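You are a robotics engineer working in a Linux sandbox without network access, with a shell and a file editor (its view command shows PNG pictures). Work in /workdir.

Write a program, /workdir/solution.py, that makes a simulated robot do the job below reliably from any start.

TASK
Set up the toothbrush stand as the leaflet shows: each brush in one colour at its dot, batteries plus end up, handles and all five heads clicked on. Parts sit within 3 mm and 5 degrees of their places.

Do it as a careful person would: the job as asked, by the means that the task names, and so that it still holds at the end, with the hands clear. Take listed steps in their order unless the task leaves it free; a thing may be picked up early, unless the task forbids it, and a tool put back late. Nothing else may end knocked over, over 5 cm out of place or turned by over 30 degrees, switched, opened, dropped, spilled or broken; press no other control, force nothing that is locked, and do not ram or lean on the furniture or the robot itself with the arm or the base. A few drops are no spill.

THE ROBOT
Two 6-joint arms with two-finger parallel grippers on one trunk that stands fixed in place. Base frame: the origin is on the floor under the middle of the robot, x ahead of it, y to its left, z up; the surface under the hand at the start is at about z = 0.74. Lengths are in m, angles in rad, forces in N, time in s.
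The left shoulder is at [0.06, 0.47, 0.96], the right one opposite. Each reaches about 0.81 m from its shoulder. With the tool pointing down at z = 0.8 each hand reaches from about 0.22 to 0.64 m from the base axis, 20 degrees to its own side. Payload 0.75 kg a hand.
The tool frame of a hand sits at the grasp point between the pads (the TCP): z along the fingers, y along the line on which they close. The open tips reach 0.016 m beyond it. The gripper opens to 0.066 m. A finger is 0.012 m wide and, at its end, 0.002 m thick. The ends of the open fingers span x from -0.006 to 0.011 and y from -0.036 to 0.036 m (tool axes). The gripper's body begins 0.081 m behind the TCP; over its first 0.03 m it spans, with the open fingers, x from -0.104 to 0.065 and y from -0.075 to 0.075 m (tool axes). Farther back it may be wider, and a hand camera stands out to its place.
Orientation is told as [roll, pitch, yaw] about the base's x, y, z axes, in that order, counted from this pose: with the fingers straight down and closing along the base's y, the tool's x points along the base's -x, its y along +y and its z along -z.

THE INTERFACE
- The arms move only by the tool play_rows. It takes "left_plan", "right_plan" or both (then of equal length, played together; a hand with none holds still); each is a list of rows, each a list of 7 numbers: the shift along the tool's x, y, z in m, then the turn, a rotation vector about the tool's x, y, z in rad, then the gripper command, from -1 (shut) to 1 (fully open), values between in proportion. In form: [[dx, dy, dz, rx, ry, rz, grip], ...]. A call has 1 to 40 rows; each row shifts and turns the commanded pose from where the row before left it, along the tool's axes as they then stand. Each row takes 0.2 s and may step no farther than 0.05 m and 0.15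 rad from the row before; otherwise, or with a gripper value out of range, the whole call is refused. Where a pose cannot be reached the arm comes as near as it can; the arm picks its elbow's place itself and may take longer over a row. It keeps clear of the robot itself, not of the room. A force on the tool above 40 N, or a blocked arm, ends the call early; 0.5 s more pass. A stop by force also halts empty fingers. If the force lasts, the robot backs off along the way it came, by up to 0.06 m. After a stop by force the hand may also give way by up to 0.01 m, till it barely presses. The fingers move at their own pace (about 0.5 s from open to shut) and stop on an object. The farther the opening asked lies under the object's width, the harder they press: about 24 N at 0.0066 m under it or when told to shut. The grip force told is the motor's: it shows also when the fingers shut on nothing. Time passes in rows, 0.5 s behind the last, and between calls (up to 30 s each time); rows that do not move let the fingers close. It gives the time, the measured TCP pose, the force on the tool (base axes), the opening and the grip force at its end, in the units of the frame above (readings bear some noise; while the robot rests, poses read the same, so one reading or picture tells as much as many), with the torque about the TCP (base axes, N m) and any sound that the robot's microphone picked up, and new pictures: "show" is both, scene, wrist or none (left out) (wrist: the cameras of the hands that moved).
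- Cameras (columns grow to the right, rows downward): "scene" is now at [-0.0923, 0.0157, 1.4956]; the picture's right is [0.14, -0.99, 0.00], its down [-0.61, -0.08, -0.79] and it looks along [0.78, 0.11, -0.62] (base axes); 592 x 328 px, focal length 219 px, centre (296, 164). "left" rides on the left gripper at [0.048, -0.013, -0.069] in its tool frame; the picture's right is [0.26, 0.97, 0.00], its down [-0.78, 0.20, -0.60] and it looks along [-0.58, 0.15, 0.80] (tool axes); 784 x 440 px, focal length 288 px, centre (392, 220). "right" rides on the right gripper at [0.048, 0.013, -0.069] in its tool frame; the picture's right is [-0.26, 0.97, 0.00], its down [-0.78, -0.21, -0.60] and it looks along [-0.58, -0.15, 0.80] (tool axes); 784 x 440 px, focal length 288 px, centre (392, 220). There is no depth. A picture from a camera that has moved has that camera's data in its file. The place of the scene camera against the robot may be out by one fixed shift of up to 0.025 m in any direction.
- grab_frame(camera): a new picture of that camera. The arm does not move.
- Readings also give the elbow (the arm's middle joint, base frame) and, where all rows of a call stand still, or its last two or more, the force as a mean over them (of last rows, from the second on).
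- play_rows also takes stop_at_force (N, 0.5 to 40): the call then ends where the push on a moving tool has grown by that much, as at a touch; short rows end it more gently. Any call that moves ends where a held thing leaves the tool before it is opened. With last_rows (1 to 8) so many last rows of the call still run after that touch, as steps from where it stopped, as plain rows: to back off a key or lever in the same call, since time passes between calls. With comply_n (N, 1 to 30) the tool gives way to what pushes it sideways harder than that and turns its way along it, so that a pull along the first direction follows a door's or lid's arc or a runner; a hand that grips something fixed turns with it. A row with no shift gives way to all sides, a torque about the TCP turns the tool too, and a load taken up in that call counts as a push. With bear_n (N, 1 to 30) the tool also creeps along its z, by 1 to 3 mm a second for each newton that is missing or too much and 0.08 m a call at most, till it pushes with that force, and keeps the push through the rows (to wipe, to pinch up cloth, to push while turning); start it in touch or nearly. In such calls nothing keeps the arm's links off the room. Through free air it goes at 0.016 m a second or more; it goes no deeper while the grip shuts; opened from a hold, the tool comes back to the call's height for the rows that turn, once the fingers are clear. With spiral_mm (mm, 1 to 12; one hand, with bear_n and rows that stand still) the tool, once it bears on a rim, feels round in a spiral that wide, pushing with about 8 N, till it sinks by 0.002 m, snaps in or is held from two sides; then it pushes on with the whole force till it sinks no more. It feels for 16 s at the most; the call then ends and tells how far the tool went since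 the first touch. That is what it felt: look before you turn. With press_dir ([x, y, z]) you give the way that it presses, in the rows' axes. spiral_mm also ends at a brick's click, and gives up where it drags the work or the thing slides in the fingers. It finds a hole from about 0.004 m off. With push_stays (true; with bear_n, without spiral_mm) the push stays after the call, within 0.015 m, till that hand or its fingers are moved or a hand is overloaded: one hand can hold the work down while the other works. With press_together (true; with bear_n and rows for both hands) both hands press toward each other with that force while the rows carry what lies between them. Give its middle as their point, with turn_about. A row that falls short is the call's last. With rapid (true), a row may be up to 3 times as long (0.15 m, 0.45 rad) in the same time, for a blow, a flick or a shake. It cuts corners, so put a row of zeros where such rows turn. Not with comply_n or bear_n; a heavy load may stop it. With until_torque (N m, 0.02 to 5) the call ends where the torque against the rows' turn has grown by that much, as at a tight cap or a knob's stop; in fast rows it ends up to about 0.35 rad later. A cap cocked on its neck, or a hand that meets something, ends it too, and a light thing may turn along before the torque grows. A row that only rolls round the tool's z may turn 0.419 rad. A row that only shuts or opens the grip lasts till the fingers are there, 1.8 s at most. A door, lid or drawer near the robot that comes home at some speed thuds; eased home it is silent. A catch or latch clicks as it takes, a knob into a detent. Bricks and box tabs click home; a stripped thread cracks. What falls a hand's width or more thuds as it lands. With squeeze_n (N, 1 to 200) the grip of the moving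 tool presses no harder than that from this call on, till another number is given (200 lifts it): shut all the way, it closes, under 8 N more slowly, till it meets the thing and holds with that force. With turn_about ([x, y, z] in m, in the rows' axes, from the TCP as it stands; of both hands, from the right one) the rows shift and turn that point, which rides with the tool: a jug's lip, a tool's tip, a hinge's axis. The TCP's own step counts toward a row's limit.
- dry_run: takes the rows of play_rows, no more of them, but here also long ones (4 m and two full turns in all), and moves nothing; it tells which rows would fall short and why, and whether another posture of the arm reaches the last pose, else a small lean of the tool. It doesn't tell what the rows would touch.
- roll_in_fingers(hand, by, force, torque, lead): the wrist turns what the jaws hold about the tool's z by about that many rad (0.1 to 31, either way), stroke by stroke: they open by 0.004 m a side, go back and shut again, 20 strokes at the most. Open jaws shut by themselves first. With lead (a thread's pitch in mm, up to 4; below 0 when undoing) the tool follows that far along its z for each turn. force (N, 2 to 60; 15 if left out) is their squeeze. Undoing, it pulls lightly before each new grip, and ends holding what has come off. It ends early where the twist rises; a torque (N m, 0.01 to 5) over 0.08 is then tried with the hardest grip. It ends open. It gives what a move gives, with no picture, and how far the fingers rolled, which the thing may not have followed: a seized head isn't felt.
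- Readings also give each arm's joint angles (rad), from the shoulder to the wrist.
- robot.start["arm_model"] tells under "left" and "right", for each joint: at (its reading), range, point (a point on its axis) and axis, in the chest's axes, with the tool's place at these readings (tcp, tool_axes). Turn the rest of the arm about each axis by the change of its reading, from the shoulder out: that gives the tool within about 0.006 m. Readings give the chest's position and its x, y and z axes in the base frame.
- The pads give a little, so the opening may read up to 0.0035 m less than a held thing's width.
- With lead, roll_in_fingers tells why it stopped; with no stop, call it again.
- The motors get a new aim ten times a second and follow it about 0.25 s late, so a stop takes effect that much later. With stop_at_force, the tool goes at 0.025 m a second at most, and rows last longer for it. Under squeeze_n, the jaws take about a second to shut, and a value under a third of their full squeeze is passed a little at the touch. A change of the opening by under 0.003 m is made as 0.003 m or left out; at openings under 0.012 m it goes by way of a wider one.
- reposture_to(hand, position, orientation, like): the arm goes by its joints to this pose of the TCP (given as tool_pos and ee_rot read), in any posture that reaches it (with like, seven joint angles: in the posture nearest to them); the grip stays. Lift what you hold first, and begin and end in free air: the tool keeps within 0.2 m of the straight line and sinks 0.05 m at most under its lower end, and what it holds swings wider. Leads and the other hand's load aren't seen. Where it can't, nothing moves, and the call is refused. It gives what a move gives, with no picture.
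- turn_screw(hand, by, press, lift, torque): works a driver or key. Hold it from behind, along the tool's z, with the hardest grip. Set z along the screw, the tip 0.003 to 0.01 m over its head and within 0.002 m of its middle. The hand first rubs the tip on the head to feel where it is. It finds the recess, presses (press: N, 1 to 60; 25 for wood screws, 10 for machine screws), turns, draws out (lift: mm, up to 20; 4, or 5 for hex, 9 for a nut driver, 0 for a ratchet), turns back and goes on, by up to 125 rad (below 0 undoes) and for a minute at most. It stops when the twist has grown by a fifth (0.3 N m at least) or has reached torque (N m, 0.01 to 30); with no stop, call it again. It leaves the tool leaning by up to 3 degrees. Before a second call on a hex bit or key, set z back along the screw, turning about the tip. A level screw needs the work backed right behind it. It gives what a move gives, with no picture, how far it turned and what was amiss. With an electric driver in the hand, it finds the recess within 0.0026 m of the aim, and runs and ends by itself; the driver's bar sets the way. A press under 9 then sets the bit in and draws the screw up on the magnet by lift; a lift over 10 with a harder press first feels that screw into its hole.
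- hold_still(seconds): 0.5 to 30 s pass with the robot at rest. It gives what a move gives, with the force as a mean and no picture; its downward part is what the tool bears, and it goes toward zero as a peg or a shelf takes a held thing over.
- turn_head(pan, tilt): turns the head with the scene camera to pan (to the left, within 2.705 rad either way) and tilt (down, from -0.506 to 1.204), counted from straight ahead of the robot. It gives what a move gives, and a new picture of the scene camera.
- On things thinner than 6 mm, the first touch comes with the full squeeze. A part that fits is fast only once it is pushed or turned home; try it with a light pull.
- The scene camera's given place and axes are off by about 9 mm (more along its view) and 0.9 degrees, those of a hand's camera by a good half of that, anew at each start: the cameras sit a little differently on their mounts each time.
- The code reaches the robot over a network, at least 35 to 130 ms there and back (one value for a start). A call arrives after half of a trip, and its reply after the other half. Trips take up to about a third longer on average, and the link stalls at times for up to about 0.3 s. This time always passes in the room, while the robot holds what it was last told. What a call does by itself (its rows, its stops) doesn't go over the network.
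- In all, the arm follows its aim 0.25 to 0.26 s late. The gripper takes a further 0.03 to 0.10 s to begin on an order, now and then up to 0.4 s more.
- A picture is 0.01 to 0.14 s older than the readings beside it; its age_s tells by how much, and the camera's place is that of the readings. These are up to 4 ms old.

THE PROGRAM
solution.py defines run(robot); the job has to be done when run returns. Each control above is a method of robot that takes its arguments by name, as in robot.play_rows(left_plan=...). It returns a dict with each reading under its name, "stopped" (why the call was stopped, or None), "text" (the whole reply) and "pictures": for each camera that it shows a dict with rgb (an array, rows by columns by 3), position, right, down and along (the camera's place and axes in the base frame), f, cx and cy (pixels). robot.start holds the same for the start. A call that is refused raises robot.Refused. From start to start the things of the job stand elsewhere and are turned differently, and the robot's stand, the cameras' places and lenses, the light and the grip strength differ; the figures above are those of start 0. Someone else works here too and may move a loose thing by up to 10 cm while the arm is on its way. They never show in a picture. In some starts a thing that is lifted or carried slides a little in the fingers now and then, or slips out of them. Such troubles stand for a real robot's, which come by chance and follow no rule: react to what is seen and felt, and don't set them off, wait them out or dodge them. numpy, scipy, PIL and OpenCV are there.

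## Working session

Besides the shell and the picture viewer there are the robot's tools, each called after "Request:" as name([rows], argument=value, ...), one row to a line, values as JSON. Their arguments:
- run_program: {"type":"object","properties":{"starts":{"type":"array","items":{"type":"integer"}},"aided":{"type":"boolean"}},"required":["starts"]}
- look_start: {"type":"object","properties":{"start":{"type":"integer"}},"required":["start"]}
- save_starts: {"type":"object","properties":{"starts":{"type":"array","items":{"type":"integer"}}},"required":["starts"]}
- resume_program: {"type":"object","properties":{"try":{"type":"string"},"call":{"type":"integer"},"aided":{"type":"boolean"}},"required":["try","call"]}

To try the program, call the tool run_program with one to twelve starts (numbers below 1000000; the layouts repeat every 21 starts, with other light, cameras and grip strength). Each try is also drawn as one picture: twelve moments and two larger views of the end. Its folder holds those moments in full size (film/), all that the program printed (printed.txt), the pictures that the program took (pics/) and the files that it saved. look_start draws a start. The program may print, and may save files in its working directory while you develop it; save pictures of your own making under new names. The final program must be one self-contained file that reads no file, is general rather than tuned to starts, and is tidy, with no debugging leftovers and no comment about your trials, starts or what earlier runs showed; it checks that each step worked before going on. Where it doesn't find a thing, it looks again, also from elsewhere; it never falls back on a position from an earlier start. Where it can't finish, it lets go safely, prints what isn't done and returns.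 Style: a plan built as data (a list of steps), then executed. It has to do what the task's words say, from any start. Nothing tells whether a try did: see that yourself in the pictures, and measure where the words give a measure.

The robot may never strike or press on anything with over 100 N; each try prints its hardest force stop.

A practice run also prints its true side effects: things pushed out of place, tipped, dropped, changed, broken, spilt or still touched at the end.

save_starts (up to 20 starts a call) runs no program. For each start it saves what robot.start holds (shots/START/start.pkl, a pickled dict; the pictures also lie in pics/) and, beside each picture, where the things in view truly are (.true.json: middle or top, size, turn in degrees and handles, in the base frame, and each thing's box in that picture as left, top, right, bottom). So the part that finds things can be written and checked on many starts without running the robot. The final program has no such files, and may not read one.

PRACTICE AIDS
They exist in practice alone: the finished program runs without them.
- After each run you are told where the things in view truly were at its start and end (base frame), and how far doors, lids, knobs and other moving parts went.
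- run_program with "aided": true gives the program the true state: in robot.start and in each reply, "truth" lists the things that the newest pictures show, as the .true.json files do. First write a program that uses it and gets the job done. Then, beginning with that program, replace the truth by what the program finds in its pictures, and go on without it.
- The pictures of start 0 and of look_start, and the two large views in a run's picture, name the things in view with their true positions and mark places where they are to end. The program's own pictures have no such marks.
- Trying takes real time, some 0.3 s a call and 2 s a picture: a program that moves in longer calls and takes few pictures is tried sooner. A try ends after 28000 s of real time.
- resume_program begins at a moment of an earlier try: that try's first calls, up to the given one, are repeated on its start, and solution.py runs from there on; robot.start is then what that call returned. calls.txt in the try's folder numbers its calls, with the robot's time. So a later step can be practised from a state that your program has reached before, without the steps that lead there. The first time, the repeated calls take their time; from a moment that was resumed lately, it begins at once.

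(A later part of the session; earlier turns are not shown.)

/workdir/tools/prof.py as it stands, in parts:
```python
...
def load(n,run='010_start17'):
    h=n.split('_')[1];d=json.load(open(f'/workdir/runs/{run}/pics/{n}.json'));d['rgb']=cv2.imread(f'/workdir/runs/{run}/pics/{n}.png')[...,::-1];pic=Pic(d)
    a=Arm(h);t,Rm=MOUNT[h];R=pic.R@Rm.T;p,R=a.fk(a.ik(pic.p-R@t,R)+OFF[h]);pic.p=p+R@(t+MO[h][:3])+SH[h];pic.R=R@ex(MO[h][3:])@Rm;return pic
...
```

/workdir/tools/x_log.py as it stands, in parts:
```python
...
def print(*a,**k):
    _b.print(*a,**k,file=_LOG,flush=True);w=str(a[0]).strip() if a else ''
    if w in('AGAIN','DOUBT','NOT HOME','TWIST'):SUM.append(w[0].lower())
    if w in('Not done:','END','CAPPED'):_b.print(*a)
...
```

Request:
run_program(starts=[63,64,86,68,69,71,73,74,76,77,78,83])

```text
start 63: the program ran to its end; ended at 2543 s after 1421 calls; force stops 0; side effects: none; picture: runs/031_start63/film.png
truly, at the start (base frame, m): toothbrush stand middle [0.578, -0.061, 0.759], turned -89.0 degrees; blue battery case middle [0.443, 0.003, 0.762], turned -178.0 degrees; battery middle [0.528, 0.441, 0.765], turned 96.0 degrees; blue marker ring middle [0.397, -0.451, 0.764], turned 83.0 degrees; pink battery case middle [0.42, 0.117, 0.762], turned 39.0 degrees; battery middle [0.379, 0.188, 0.765], turned -35.0 degrees; pink marker ring middle [0.411, -0.34, 0.764], turned 83.0 degrees; green battery case middle [0.42, 0.18, 0.762], turned 6.0 degrees; battery middle [0.377, 0.35, 0.765], turned -138.0 degrees; green marker ring middle [0.404, -0.396, 0.764], turned 83.0 degrees; dust hood middle [0.684, -0.254, 0.782], turned 73.0 degrees; rinsing cup middle [0.428, -0.13, 0.781], turned -119.0 degrees; toothpaste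 tube middle [0.653, -0.434, 0.801], turned -97.0 degrees; blue brush handle middle [0.664, 0.204, 0.8], turned -85.0 degrees; pink brush handle middle [0.654, 0.315, 0.8], turned -85.0 degrees; green brush handle middle [0.659, 0.26, 0.8], turned -85.0 degrees
truly, at the end (base frame, m): toothbrush stand middle [0.481, -0.086, 0.759], turned -117.0 degrees; pink battery case middle [0.502, -0.046, 0.772], turned -73.0 degrees; green battery case middle [0.477, -0.095, 0.772], turned 87.0 degrees; dust hood middle [0.448, -0.151, 0.804], turned 63.0 degrees; rinsing cup middle [0.414, -0.215, 0.801], turned 121.0 degrees; toothpaste tube middle [0.554, 0.053, 0.817], turned -115.0 degrees; blue brush handle middle [0.528, 0.003, 0.84], turned -118.0 degrees; pink brush handle middle [0.502, -0.046, 0.84], turned -119.0 degrees; green brush handle middle [0.477, -0.095, 0.84], turned -118.0 degrees; brush head middle [0.476, -0.094, 0.912], turned -117.0 degrees; brush head middle [0.501, -0.046, 0.912], turned -118.0 degrees; brush head middle [0.526, 0.003, 0.912], turned -118.0 degrees; peg board middle [0.431, -0.399, 0.752], turned -97.0 degrees
END call 1421 t2543 cpu198  0a 1aaa 3a 4aaaa 5aaaa 18n

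start 64: the program ran to its end; ended at 2546 s after 1397 calls; force stops 0; side effects: none; picture: runs/031_start64/film.png
truly, at the start (base frame, m): toothbrush stand middle [0.464, 0.069, 0.759], turned 166.0 degrees; blue battery case middle [0.378, 0.311, 0.762], turned 100.0 degrees; battery middle [0.344, 0.419, 0.765], turned -32.0 degrees; blue marker ring middle [0.437, -0.401, 0.764], turned 121.0 degrees; pink battery case middle [0.395, 0.212, 0.762], turned -133.0 degrees; battery middle [0.422, -0.114, 0.765], turned -168.0 degrees; pink marker ring middle [0.38, -0.305, 0.764], turned 121.0 degrees; green battery case middle [0.669, 0.277, 0.762], turned -78.0 degrees; battery middle [0.588, -0.071, 0.765], turned 125.0 degrees; green marker ring middle [0.409, -0.353, 0.764], turned 121.0 degrees; dust hood middle [0.62, -0.23, 0.782], turned 12.0 degrees; rinsing cup middle [0.685, -0.437, 0.781], turned -88.0 degrees; toothpaste tube middle [0.542, -0.182, 0.801], turned -158.0 degrees; blue brush handle middle [0.591, 0.205, 0.8], turned -90.0 degrees; pink brush handle middle [0.592, 0.317, 0.8], turned -90.0 degrees; green brush handle middle [0.592, 0.261, 0.8], turned -90.0 degrees
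truly, at the end (base frame, m): toothbrush stand middle [0.389, -0.042, 0.759], turned -155.0 degrees; pink battery case middle [0.43, -0.023, 0.772], turned 70.0 degrees; pink marker ring middle [0.43, -0.024, 0.872], turned 94.0 degrees; green battery case middle [0.38, -0.046, 0.772], turned -112.0 degrees; green marker ring middle [0.381, -0.047, 0.872], turned -166.0 degrees; dust hood middle [0.324, -0.073, 0.804], turned 25.0 degrees; rinsing cup middle [0.256, -0.104, 0.801], turned 27.0 degrees; toothpaste tube middle [0.53, 0.024, 0.817], turned -153.0 degrees; blue brush handle middle [0.48, 0.0, 0.84], turned -155.0 degrees; pink brush handle middle [0.43, -0.023, 0.84], turned -155.0 degrees; green brush handle middle [0.38, -0.046, 0.84], turned -155.0 degrees; brush head middle [0.38, -0.045, 0.912], turned -154.0 degrees; brush head middle [0.43, -0.022, 0.912], turned -154.0 degrees; brush head middle [0.479, 0.002, 0.912], turned -155.0 degrees; peg board middle [0.425, -0.338, 0.752], turned -60.0 degrees; handle board middle [0.528, 0.265, 0.749], turned -90.0 degrees
END call 1397 t2546 cpu205  0aaa 15aa 18annaaat 19<cup is not where it was>

start 86: the program ran to its end; ended at 2864 s after 1439 calls; force stops 0; side effects: none; picture: runs/031_start86/film.png
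truly, at the start (base frame, m): toothbrush stand middle [0.533, 0.236, 0.759], turned -91.0 degrees; blue battery case middle [0.7, 0.397, 0.762], turned 162.0 degrees; battery middle [0.487, 0.656, 0.765], turned 27.0 degrees; blue marker ring middle [0.392, -0.198, 0.764], turned 93.0 degrees; pink battery case middle [0.416, 0.373, 0.762], turned 43.0 degrees; battery middle [0.666, 0.231, 0.765], turned -161.0 degrees; pink marker ring middle [0.386, -0.086, 0.764], turned 93.0 degrees; green battery case middle [0.644, 0.514, 0.762], turned 78.0 degrees; battery middle [0.66, 0.186, 0.765], turned -25.0 degrees; green marker ring middle [0.389, -0.142, 0.764], turned 93.0 degrees; dust hood middle [0.569, -0.011, 0.782], turned -142.0 degrees; rinsing cup middle [0.325, 0.228, 0.781], turned -55.0 degrees; toothpaste tube middle [0.47, 0.001, 0.801], turned 95.0 degrees; blue brush handle middle [0.557, 0.473, 0.8], turned -89.0 degrees; pink brush handle middle [0.556, 0.585, 0.8], turned -89.0 degrees; green brush handle middle [0.557, 0.529, 0.8], turned -89.0 degrees
truly, at the end (base frame, m): toothbrush stand middle [0.35, 0.068, 0.759], turned -130.0 degrees; dust hood middle [0.304, 0.014, 0.804], turned 49.0 degrees; rinsing cup middle [0.256, -0.043, 0.801], turned -178.0 degrees; toothpaste tube middle [0.451, 0.189, 0.817], turned -130.0 degrees; blue brush handle middle [0.415, 0.144, 0.84], turned -129.0 degrees; pink brush handle middle [0.379, 0.103, 0.84], turned -130.0 degrees; green brush handle middle [0.344, 0.061, 0.84], turned -129.0 degrees; brush head middle [0.414, 0.145, 0.912], turned -130.0 degrees; brush head middle [0.342, 0.062, 0.912], turned -130.0 degrees; brush head middle [0.378, 0.104, 0.912], turned -131.0 degrees;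 handle board middle [0.499, 0.528, 0.749], turned -89.0 degrees
END call 1439 t2864 cpu239  4a 10aa 17aaaaaaaa<hood did not go in>aaa 18a

start 68: the program ran to its end; ended at 2597 s after 1359 calls; force stops 0; side effects: none; picture: runs/031_start68/film.png
truly, at the start (base frame, m): toothbrush stand middle [0.561, -0.01, 0.759], turned -176.0 degrees; blue battery case middle [0.679, 0.233, 0.762], turned 114.0 degrees; battery middle [0.548, 0.556, 0.765], turned -41.0 degrees; blue marker ring middle [0.473, -0.372, 0.764], turned 86.0 degrees; pink battery case middle [0.453, 0.504, 0.762], turned -10.0 degrees; battery middle [0.558, 0.128, 0.765], turned -16.0 degrees; pink marker ring middle [0.482, -0.26, 0.764], turned 86.0 degrees; green battery case middle [0.431, 0.145, 0.762], turned 42.0 degrees; battery middle [0.541, 0.197, 0.765], turned -165.0 degrees; green marker ring middle [0.478, -0.316, 0.764], turned 86.0 degrees; dust hood middle [0.651, -0.247, 0.782], turned -120.0 degrees; rinsing cup middle [0.507, -0.161, 0.781], turned -94.0 degrees; toothpaste tube middle [0.421, -0.134, 0.801], turned 151.0 degrees; blue brush handle middle [0.5, 0.286, 0.8], turned -75.0 degrees; pink brush handle middle [0.471, 0.394, 0.8], turned -75.0 degrees; green brush handle middle [0.485, 0.34, 0.8], turned -75.0 degrees
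truly, at the end (base frame, m): toothbrush stand middle [0.385, -0.003, 0.759], turned -158.0 degrees; pink battery case middle [0.427, 0.015, 0.772], turned -164.0 degrees; green battery case middle [0.376, -0.006, 0.772], turned -113.0 degrees; green marker ring middle [0.376, -0.005, 0.872], turned 179.0 degrees; dust hood middle [0.319, -0.029, 0.804], turned 22.0 degrees; rinsing cup middle [0.25, -0.058, 0.801], turned 118.0 degrees; toothpaste tube middle [0.532, 0.056, 0.817], turned -158.0 degrees; blue brush handle middle [0.478, 0.035, 0.84], turned -158.0 degrees; pink brush handle middle [0.427, 0.015, 0.84], turned -156.0 degrees; green brush handle middle [0.376, -0.006, 0.84], turned -157.0 degrees; brush head middle [0.376, -0.005, 0.912], turned -158.0 degrees; brush head middle [0.427, 0.016, 0.912], turned -158.0 degrees; brush head middle [0.478, 0.036, 0.912], turned -157.0 degrees; handle board middle [0.43, 0.325, 0.749], turned -75.0 degrees; peg board middle [0.5, -0.321, 0.752], turned -97.0 degrees
END call 1359 t2597 cpu209 <left hand was stopped: stopped in row 20> 9aaa 10nnaa 15aa 16a

start 69: the program ran to its end; ended at 2087 s after 1141 calls; force stops 0; side effects: none; picture: runs/031_start69/film.png
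truly, at the start (base frame, m): toothbrush stand middle [0.509, -0.055, 0.759], turned 168.0 degrees; blue battery case middle [0.426, 0.277, 0.762], turned 30.0 degrees; blue marker ring middle [0.434, -0.336, 0.764], turned 101.0 degrees; pink battery case middle [0.433, 0.417, 0.762], turned 156.0 degrees; battery middle [0.601, 0.081, 0.765], turned 170.0 degrees; pink marker ring middle [0.413, -0.226, 0.764], turned 101.0 degrees; green battery case middle [0.502, 0.211, 0.762], turned -23.0 degrees; battery middle [0.519, 0.072, 0.765], turned 119.0 degrees; green marker ring middle [0.423, -0.281, 0.764], turned 101.0 degrees; dust hood middle [0.645, -0.371, 0.782], turned -5.0 degrees; rinsing cup middle [0.695, -0.234, 0.781], turned 174.0 degrees; toothpaste tube middle [0.622, -0.261, 0.801], turned -105.0 degrees; blue brush handle middle [0.63, 0.313, 0.8], turned -98.0 degrees; pink brush handle middle [0.645, 0.424, 0.8], turned -98.0 degrees; green brush handle middle [0.638, 0.368, 0.8], turned -98.0 degrees; brush head middle [0.462, -0.193, 0.788], turned -79.0 degrees
truly, at the end (base frame, m): toothbrush stand middle [0.386, -0.056, 0.759], turned 167.0 degrees; blue battery case middle [0.484, -0.079, 0.772], turned -126.0 degrees; pink battery case middle [0.43, -0.066, 0.772], turned -29.0 degrees; green battery case middle [0.377, -0.054, 0.772], turned -171.0 degrees; dust hood middle [0.317, -0.039, 0.804], turned -13.0 degrees; rinsing cup middle [0.244, -0.023, 0.801], turned -65.0 degrees; toothpaste tube middle [0.538, -0.092, 0.817], turned 166.0 degrees; blue brush handle middle [0.484, -0.079, 0.84], turned 165.0 degrees; pink brush handle middle [0.43, -0.066, 0.84], turned 167.0 degrees; green brush handle middle [0.377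, -0.054, 0.84], turned 167.0 degrees; brush head middle [0.377, -0.052, 0.912], turned 167.0 degrees; brush head middle [0.431, -0.065, 0.912], turned 167.0 degrees; brush head middle [0.484, -0.078, 0.912], turned 167.0 degrees; peg board middle [0.448, -0.277, 0.752], turned -81.0 degrees; handle board middle [0.581, 0.376, 0.749], turned -98.0 degrees
END call 1141 t2087 cpu159  3a 17a 18t

start 71: the program ran to its end; ended at 2226 s after 1234 calls; force stops 0; side effects: none; picture: runs/031_start71/film.png
truly, at the start (base frame, m): toothbrush stand middle [0.491, 0.065, 0.759], turned -3.0 degrees; blue battery case middle [0.573, 0.57, 0.762], turned 96.0 degrees; battery middle [0.332, 0.197, 0.765], turned 51.0 degrees; pink battery case middle [0.676, 0.351, 0.762], turned -120.0 degrees; battery middle [0.373, 0.515, 0.765], turned -153.0 degrees; pink marker ring middle [0.388, -0.22, 0.764], turned 125.0 degrees; green battery case middle [0.701, 0.26, 0.762], turned -179.0 degrees; battery middle [0.689, 0.406, 0.765], turned -116.0 degrees; green marker ring middle [0.421, -0.265, 0.764], turned 125.0 degrees; dust hood middle [0.633, -0.277, 0.782], turned -121.0 degrees; rinsing cup middle [0.411, -0.079, 0.781], turned -2.0 degrees; toothpaste tube middle [0.597, -0.064, 0.801], turned 19.0 degrees; blue brush handle middle [0.6, 0.318, 0.8], turned -75.0 degrees; pink brush handle middle [0.57, 0.426, 0.8], turned -75.0 degrees; green brush handle middle [0.585, 0.372, 0.8], turned -75.0 degrees; brush head middle [0.419, -0.169, 0.788], turned -55.0 degrees
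truly, at the end (base frame, m): toothbrush stand middle [0.411, 0.067, 0.759], turned 1.0 degrees; dust hood middle [0.483, 0.068, 0.804], turned -1.0 degrees; rinsing cup middle [0.557, 0.069, 0.801], turned 37.0 degrees; toothpaste tube middle [0.253, 0.065, 0.817], turned 1.0 degrees; blue brush handle middle [0.311, 0.066, 0.84], turned 0.0 degrees; pink brush handle middle [0.366, 0.067, 0.84], turned 1.0 degrees; green brush handle middle [0.421, 0.068, 0.84], turned 0.0 degrees; brush head middle [0.311, 0.065, 0.912], turned 1.0 degrees; brush head middle [0.421, 0.066, 0.912], turned 1.0 degrees; brush head middle [0.366, 0.066, 0.912], turned 1.0 degrees; handle board middle [0.525, 0.359, 0.749], turned -75.0 degrees; peg board middle [0.445, -0.249, 0.752], turned -56.0 degrees
END call 1234 t2226 cpu187  0<blue case is not where it was> 3a 4a 11aaa

start 73: the program ran to its end; ended at 2290 s after 1250 calls; force stops 0; side effects: none; picture: runs/031_start73/film.png
truly, at the start (base frame, m): toothbrush stand middle [0.574, 0.013, 0.759], turned 132.0 degrees; blue battery case middle [0.683, 0.349, 0.762], turned 164.0 degrees; battery middle [0.428, 0.44, 0.765], turned 48.0 degrees; blue marker ring middle [0.307, -0.323, 0.764], turned 61.0 degrees; pink battery case middle [0.693, 0.271, 0.762], turned -146.0 degrees; battery middle [0.272, 0.118, 0.765], turned 122.0 degrees; pink marker ring middle [0.362, -0.225, 0.764], turned 61.0 degrees; green battery case middle [0.708, 0.219, 0.762], turned 49.0 degrees; battery middle [0.506, 0.46, 0.765], turned -72.0 degrees; green marker ring middle [0.335, -0.274, 0.764], turned 61.0 degrees; dust hood middle [0.684, -0.245, 0.782], turned 157.0 degrees; rinsing cup middle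 [0.576, -0.343, 0.781], turned 90.0 degrees; toothpaste tube middle [0.584, -0.223, 0.801], turned 116.0 degrees; blue brush handle middle [0.593, 0.236, 0.8], turned -91.0 degrees; pink brush handle middle [0.594, 0.348, 0.8], turned -91.0 degrees; green brush handle middle [0.594, 0.292, 0.8], turned -91.0 degrees
truly, at the end (base frame, m): toothbrush stand middle [0.409, -0.053, 0.759], turned 148.0 degrees; blue battery case middle [0.494, -0.105, 0.772], turned 177.0 degrees; pink battery case middle [0.447, -0.077, 0.772], turned -161.0 degrees; green battery case middle [0.401, -0.047, 0.772], turned -21.0 degrees; green marker ring middle [0.401, -0.047, 0.872], turned 4.0 degrees; dust hood middle [0.348, -0.015, 0.804], turned 149.0 degrees; rinsing cup middle [0.284, 0.024, 0.801], turned -114.0 degrees; toothpaste tube middle [0.543, -0.135, 0.817], turned 146.0 degrees; blue brush handle middle [0.494, -0.105, 0.84], turned 148.0 degrees; pink brush handle middle [0.447, -0.077, 0.84], turned 147.0 degrees; green brush handle middle [0.401, -0.047, 0.84], turned 148.0 degrees; brush head middle [0.402, -0.046, 0.912], turned 149.0 degrees; brush head middle [0.448, -0.075, 0.912], turned 148.0 degrees; brush head middle [0.495, -0.104, 0.912], turned 149.0 degrees; peg board middle [0.358, -0.287, 0.752], turned -118.0 degrees; handle board middle [0.534, 0.292, 0.749], turned -91.0 degrees
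END call 1250 t2290 cpu221  2a 17a 18nnnaaaaaat

start 74: the program ran to its end; ended at 2154 s after 1176 calls; force stops 0; side effects: none; picture: runs/031_start74/film.png
truly, at the start (base frame, m): toothbrush stand middle [0.408, -0.005, 0.759], turned -128.0 degrees; blue battery case middle [0.426, 0.327, 0.762], turned 10.0 degrees; battery middle [0.59, 0.171, 0.765], turned -175.0 degrees; blue marker ring middle [0.393, -0.358, 0.764], turned 90.0 degrees; pink battery case middle [0.654, 0.172, 0.762], turned 133.0 degrees; battery middle [0.653, 0.064, 0.765], turned 36.0 degrees; pink marker ring middle [0.393, -0.246, 0.764], turned 90.0 degrees; green battery case middle [0.421, 0.283, 0.762], turned -91.0 degrees; battery middle [0.716, 0.217, 0.765], turned 52.0 degrees; green marker ring middle [0.393, -0.302, 0.764], turned 90.0 degrees; dust hood middle [0.587, -0.286, 0.782], turned 108.0 degrees; rinsing cup middle [0.638, 0.004, 0.781], turned 95.0 degrees; toothpaste tube middle [0.66, -0.21, 0.801], turned -22.0 degrees; blue brush handle middle [0.633, 0.282, 0.8], turned -73.0 degrees; pink brush handle middle [0.601, 0.39, 0.8], turned -73.0 degrees; green brush handle middle [0.617, 0.336, 0.8], turned -73.0 degrees
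truly, at the end (base frame, m): toothbrush stand middle [0.408, -0.005, 0.759], turned -128.0 degrees; pink battery case middle [0.435, 0.031, 0.772], turned 42.0 degrees; pink marker ring middle [0.436, 0.032, 0.872], turned 149.0 degrees; green battery case middle [0.401, -0.012, 0.772], turned 133.0 degrees; dust hood middle [0.363, -0.062, 0.804], turned -128.0 degrees; rinsing cup middle [0.318, -0.12, 0.801], turned 133.0 degrees; toothpaste tube middle [0.505, 0.119, 0.817], turned -128.0 degrees; blue brush handle middle [0.469, 0.074, 0.84], turned -126.0 degrees; pink brush handle middle [0.435, 0.031, 0.84], turned -129.0 degrees; green brush handle middle [0.401, -0.012, 0.84], turned -127.0 degrees; brush head middle [0.4, -0.011, 0.912], turned -128.0 degrees; brush head middle [0.434, 0.032, 0.912], turned -127.0 degrees; brush head middle [0.468, 0.075, 0.912], turned -127.0 degrees; peg board middle [0.421, -0.302, 0.752], turned -89.0 degrees; handle board middle [0.561, 0.319, 0.749], turned -74.0 degrees
END call 1176 t2154 cpu170  4a 5a 9aa 10a

start 76: the program ran to its end; ended at 2475 s after 1339 calls; force stops 0; side effects: none; picture: runs/031_start76/film.png
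truly, at the start (base frame, m): toothbrush stand middle [0.522, 0.109, 0.759], turned -4.0 degrees; blue battery case middle [0.718, 0.239, 0.762], turned -1.0 degrees; battery middle [0.595, 0.25, 0.765], turned 149.0 degrees; blue marker ring middle [0.601, -0.221, 0.764], turned 120.0 degrees; pink battery case middle [0.666, 0.416, 0.762], turned -49.0 degrees; battery middle [0.621, 0.29, 0.765], turned -92.0 degrees; pink marker ring middle [0.546, -0.124, 0.764], turned 120.0 degrees; green battery case middle [0.419, 0.287, 0.762], turned 165.0 degrees; battery middle [0.301, 0.266, 0.765], turned 74.0 degrees; green marker ring middle [0.573, -0.172, 0.764], turned 120.0 degrees; dust hood middle [0.467, -0.419, 0.782], turned -17.0 degrees; rinsing cup middle [0.365, -0.101, 0.781], turned -29.0 degrees; toothpaste tube middle [0.436, -0.18, 0.801], turned 66.0 degrees; blue brush handle middle [0.589, 0.393, 0.8], turned -92.0 degrees; pink brush handle middle [0.592, 0.505, 0.8], turned -92.0 degrees; green brush handle middle [0.591, 0.449, 0.8], turned -92.0 degrees
truly, at the end (base frame, m): toothbrush stand middle [0.404, 0.036, 0.759], turned 12.0 degrees; dust hood middle [0.475, 0.051, 0.804], turned -168.0 degrees; rinsing cup middle [0.546, 0.067, 0.801], turned -5.0 degrees; toothpaste tube middle [0.25, 0.002, 0.817], turned 11.0 degrees; blue brush handle middle [0.306, 0.016, 0.84], turned 11.0 degrees; pink brush handle middle [0.36, 0.027, 0.84], turned 11.0 degrees; green brush handle middle [0.414, 0.039, 0.84], turned 13.0 degrees; brush head middle [0.414, 0.037, 0.912], turned 11.0 degrees; brush head middle [0.36, 0.026, 0.912], turned 11.0 degrees; brush head middle [0.306, 0.014, 0.912], turned 12.0 degrees; handle board middle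 [0.526, 0.452, 0.749], turned -92.0 degrees
END call 1339 t2475 cpu209 <left hand was stopped: stopped in row 40> 4<fingers did not get round the battery>a 9<fingers did not get round the blue ring> 10a 15a 17a 18d 19aa

start 77: the program ran to its end; ended at 3106 s after 1619 calls; force stops 0; side effects: none; picture: runs/031_start77/film.png
truly, at the start (base frame, m): toothbrush stand middle [0.534, 0.036, 0.759], turned -93.0 degrees; blue battery case middle [0.443, 0.222, 0.762], turned -152.0 degrees; battery middle [0.624, 0.221, 0.765], turned -109.0 degrees; blue marker ring middle [0.419, -0.42, 0.764], turned 106.0 degrees; pink battery case middle [0.458, 0.463, 0.762], turned -56.0 degrees; battery middle [0.439, 0.125, 0.765], turned 97.0 degrees; pink marker ring middle [0.388, -0.312, 0.764], turned 106.0 degrees; green battery case middle [0.423, 0.313, 0.762], turned -27.0 degrees; battery middle [0.642, 0.179, 0.765], turned -94.0 degrees; green marker ring middle [0.404, -0.366, 0.764], turned 106.0 degrees; dust hood middle [0.497, -0.202, 0.782], turned 100.0 degrees; rinsing cup middle [0.724, -0.466, 0.781], turned 79.0 degrees; toothpaste tube middle [0.344, 0.027, 0.801], turned -8.0 degrees; blue brush handle middle [0.599, 0.288, 0.8], turned -88.0 degrees; pink brush handle middle [0.595, 0.399, 0.8], turned -88.0 degrees; green brush handle middle [0.597, 0.343, 0.8], turned -88.0 degrees
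truly, at the end (base frame, m): toothbrush stand middle [0.52, -0.076, 0.759], turned -85.0 degrees; blue battery case middle [0.511, 0.025, 0.772], turned 125.0 degrees; pink battery case middle [0.516, -0.03, 0.772], turned -44.0 degrees; pink marker ring middle [0.516, -0.03, 0.872], turned 153.0 degrees; green battery case middle [0.521, -0.085, 0.772], turned -104.0 degrees; green marker ring middle [0.521, -0.085, 0.872], turned -156.0 degrees; dust hood middle [0.527, -0.148, 0.804], turned 96.0 degrees; rinsing cup middle [0.534, -0.22, 0.801], turned 4.0 degrees; toothpaste tube middle [0.507, 0.081, 0.817], turned -85.0 degrees; blue brush handle middle [0.511, 0.025, 0.84], turned -83.0 degrees; pink brush handle middle [0.516, -0.03, 0.84], turned -85.0 degrees; green brush handle middle [0.521, -0.085, 0.84], turned -85.0 degrees; brush head middle [0.52, -0.085, 0.912], turned -85.0 degrees; brush head middle [0.515, -0.03, 0.912], turned -85.0 degrees; brush head middle [0.509, 0.024, 0.912], turned -85.0 degrees; peg board middle [0.427, -0.354, 0.752], turned -74.0 degrees
END call 1619 t3106 cpu222 <left hand was stopped: stopped in row 28> 1a 4a 5aa 8aaaaaaaa<green handle did not go in> 9aaa 10a 15aaaa

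start 78: the program ran to its end; ended at 2795 s after 1517 calls; force stops 0; side effects: none; picture: runs/031_start78/film.png
truly, at the start (base frame, m): toothbrush stand middle [0.41, 0.133, 0.759], turned 119.0 degrees; blue battery case middle [0.725, 0.258, 0.762], turned -78.0 degrees; battery middle [0.284, 0.363, 0.765], turned -84.0 degrees; blue marker ring middle [0.445, -0.277, 0.764], turned 127.0 degrees; pink battery case middle [0.689, 0.204, 0.762], turned 60.0 degrees; battery middle [0.591, 0.206, 0.765], turned -136.0 degrees; pink marker ring middle [0.378, -0.187, 0.764], turned 127.0 degrees; green battery case middle [0.589, 0.306, 0.762], turned 162.0 degrees; battery middle [0.639, 0.233, 0.765], turned -171.0 degrees; green marker ring middle [0.411, -0.232, 0.764], turned 127.0 degrees; dust hood middle [0.595, -0.303, 0.782], turned -141.0 degrees; rinsing cup middle [0.612, 0.141, 0.781], turned -3.0 degrees; toothpaste tube middle [0.617, -0.139, 0.801], turned -63.0 degrees; blue brush handle middle [0.633, 0.415, 0.8], turned -94.0 degrees; pink brush handle middle [0.642, 0.526, 0.8], turned -94.0 degrees; green brush handle middle [0.637, 0.471, 0.8], turned -94.0 degrees
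truly, at the end (base frame, m): toothbrush stand middle [0.428, 0.042, 0.759], turned 127.0 degrees; blue battery case middle [0.489, -0.037, 0.772], turned -100.0 degrees; pink battery case middle [0.456, 0.007, 0.772], turned 74.0 degrees; pink marker ring middle [0.456, 0.007, 0.872], turned 90.0 degrees; green battery case middle [0.423, 0.05, 0.772], turned -84.0 degrees; green marker ring middle [0.423, 0.05, 0.872], turned 59.0 degrees; dust hood middle [0.385, 0.1, 0.804], turned -52.0 degrees; rinsing cup middle [0.341, 0.159, 0.801], turned -105.0 degrees; toothpaste tube middle [0.523, -0.083, 0.817], turned 126.0 degrees; blue brush handle middle [0.489, -0.037, 0.84], turned 124.0 degrees; pink brush handle middle [0.456, 0.007, 0.84], turned 127.0 degrees; green brush handle middle [0.423, 0.05, 0.84], turned 128.0 degrees; brush head middle [0.49, -0.036, 0.912], turned 127.0 degrees; brush head middle [0.424, 0.051, 0.912], turned 128.0 degrees; brush head middle [0.457, 0.008, 0.912], turned 127.0 degrees; handle board middle [0.57, 0.475, 0.749], turned -95.0 degrees
END call 1517 t2795 cpu236  0a 2a 3aaaaaaa 5d 6t 8a

start 83: the program ran to its end; ended at 2342 s after 1225 calls; force stops 0; side effects: none; picture: runs/031_start83/film.png
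truly, at the start (base frame, m): toothbrush stand middle [0.496, 0.187, 0.759], turned -92.0 degrees; blue battery case middle [0.59, 0.655, 0.762], turned 86.0 degrees; battery middle [0.746, 0.434, 0.765], turned 68.0 degrees; blue marker ring middle [0.477, -0.225, 0.764], turned 87.0 degrees; pink battery case middle [0.665, 0.204, 0.762], turned -174.0 degrees; battery middle [0.576, 0.331, 0.765], turned -116.0 degrees; pink marker ring middle [0.483, -0.113, 0.764], turned 87.0 degrees; green battery case middle [0.409, 0.553, 0.762], turned 56.0 degrees; battery middle [0.397, 0.407, 0.765], turned -104.0 degrees; green marker ring middle [0.48, -0.169, 0.764], turned 87.0 degrees; dust hood middle [0.722, -0.123, 0.782], turned -103.0 degrees; rinsing cup middle [0.663, 0.009, 0.781], turned 80.0 degrees; toothpaste tube middle [0.335, 0.232, 0.801], turned -9.0 degrees; pink brush handle middle [0.594, 0.582, 0.8], turned -85.0 degrees; green brush handle middle [0.599, 0.526, 0.8], turned -85.0 degrees; brush head middle [0.538, -0.092, 0.788], turned -93.0 degrees
truly, at the end (base frame, m): toothbrush stand middle [0.358, 0.019, 0.759], turned -116.0 degrees; dust hood middle [0.328, -0.046, 0.804], turned 65.0 degrees; rinsing cup middle [0.295, -0.114, 0.801], turned 61.0 degrees; toothpaste tube middle [0.425, 0.161, 0.817], turned -115.0 degrees; blue brush handle middle [0.401, 0.109, 0.84], turned -116.0 degrees; pink brush handle middle [0.378, 0.06, 0.84], turned -116.0 degrees; green brush handle middle [0.354, 0.01, 0.84], turned -114.0 degrees; brush head middle [0.352, 0.01, 0.912], turned -115.0 degrees; brush head middle [0.376, 0.06, 0.912], turned -116.0 degrees; brush head middle [0.399, 0.109, 0.912], turned -116.0 degrees; handle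 board middle [0.541, 0.521, 0.749], turned -85.0 degrees
END call 1225 t2342 cpu205 <left hand was stopped: stopped in row 11> 10a 15aaaad
```

```bash
cd /workdir; cp -r src src_031; ls runs/031_start83 runs/031_start83/film; python - <<'E'
import cv2
print(cv2.imread('/workdir/runs/031_start83/film.png').shape)
E
for s in 63 64 86 68 69 71 73 74 76 77 78 83; do echo "$s snaps $(python - <<E
import pickle
_,c,_=pickle.load(open('/workdir/runs/031_start$s/log.pkl','rb'))
import collections
print(collections.Counter(str(r.get('heard')) for n,k,r in c if r.get('heard')))
E
) slips $(grep -c SLIPPED runs/031_start$s/trace.txt)"; done
```

```text
runs/031_start83:
calls.txt
film
film.png
log.pkl
pics
printed.txt
solution.py
trace.txt

runs/031_start83/film:
00_0s.png
01_52s.png
02_112s.png
03_224s.png
04_380s.png
05_588s.png
06_806s.png
07_1052s.png
08_1298s.png
09_1602s.png
10_1973s.png
11_2342s.png
(1000, 1280, 3)
63 snaps Counter({'snap': 8}) slips 2
64 snaps Counter({'snap': 8}) slips 1
86 snaps Counter({'snap': 8}) slips 0
68 snaps Counter({'snap': 8}) slips 0
69 snaps Counter({'snap': 8}) slips 0
71 snaps Counter({'snap': 8}) slips 1
73 snaps Counter({'snap': 8}) slips 1
74 snaps Counter({'snap': 8}) slips 1
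76 snaps Counter({'snap': 8}) slips 0
77 snaps Counter({'snap': 8}) slips 0
78 snaps Counter({'snap': 8}) slips 0
83 snaps Counter({'snap': 8}) slips 0
```

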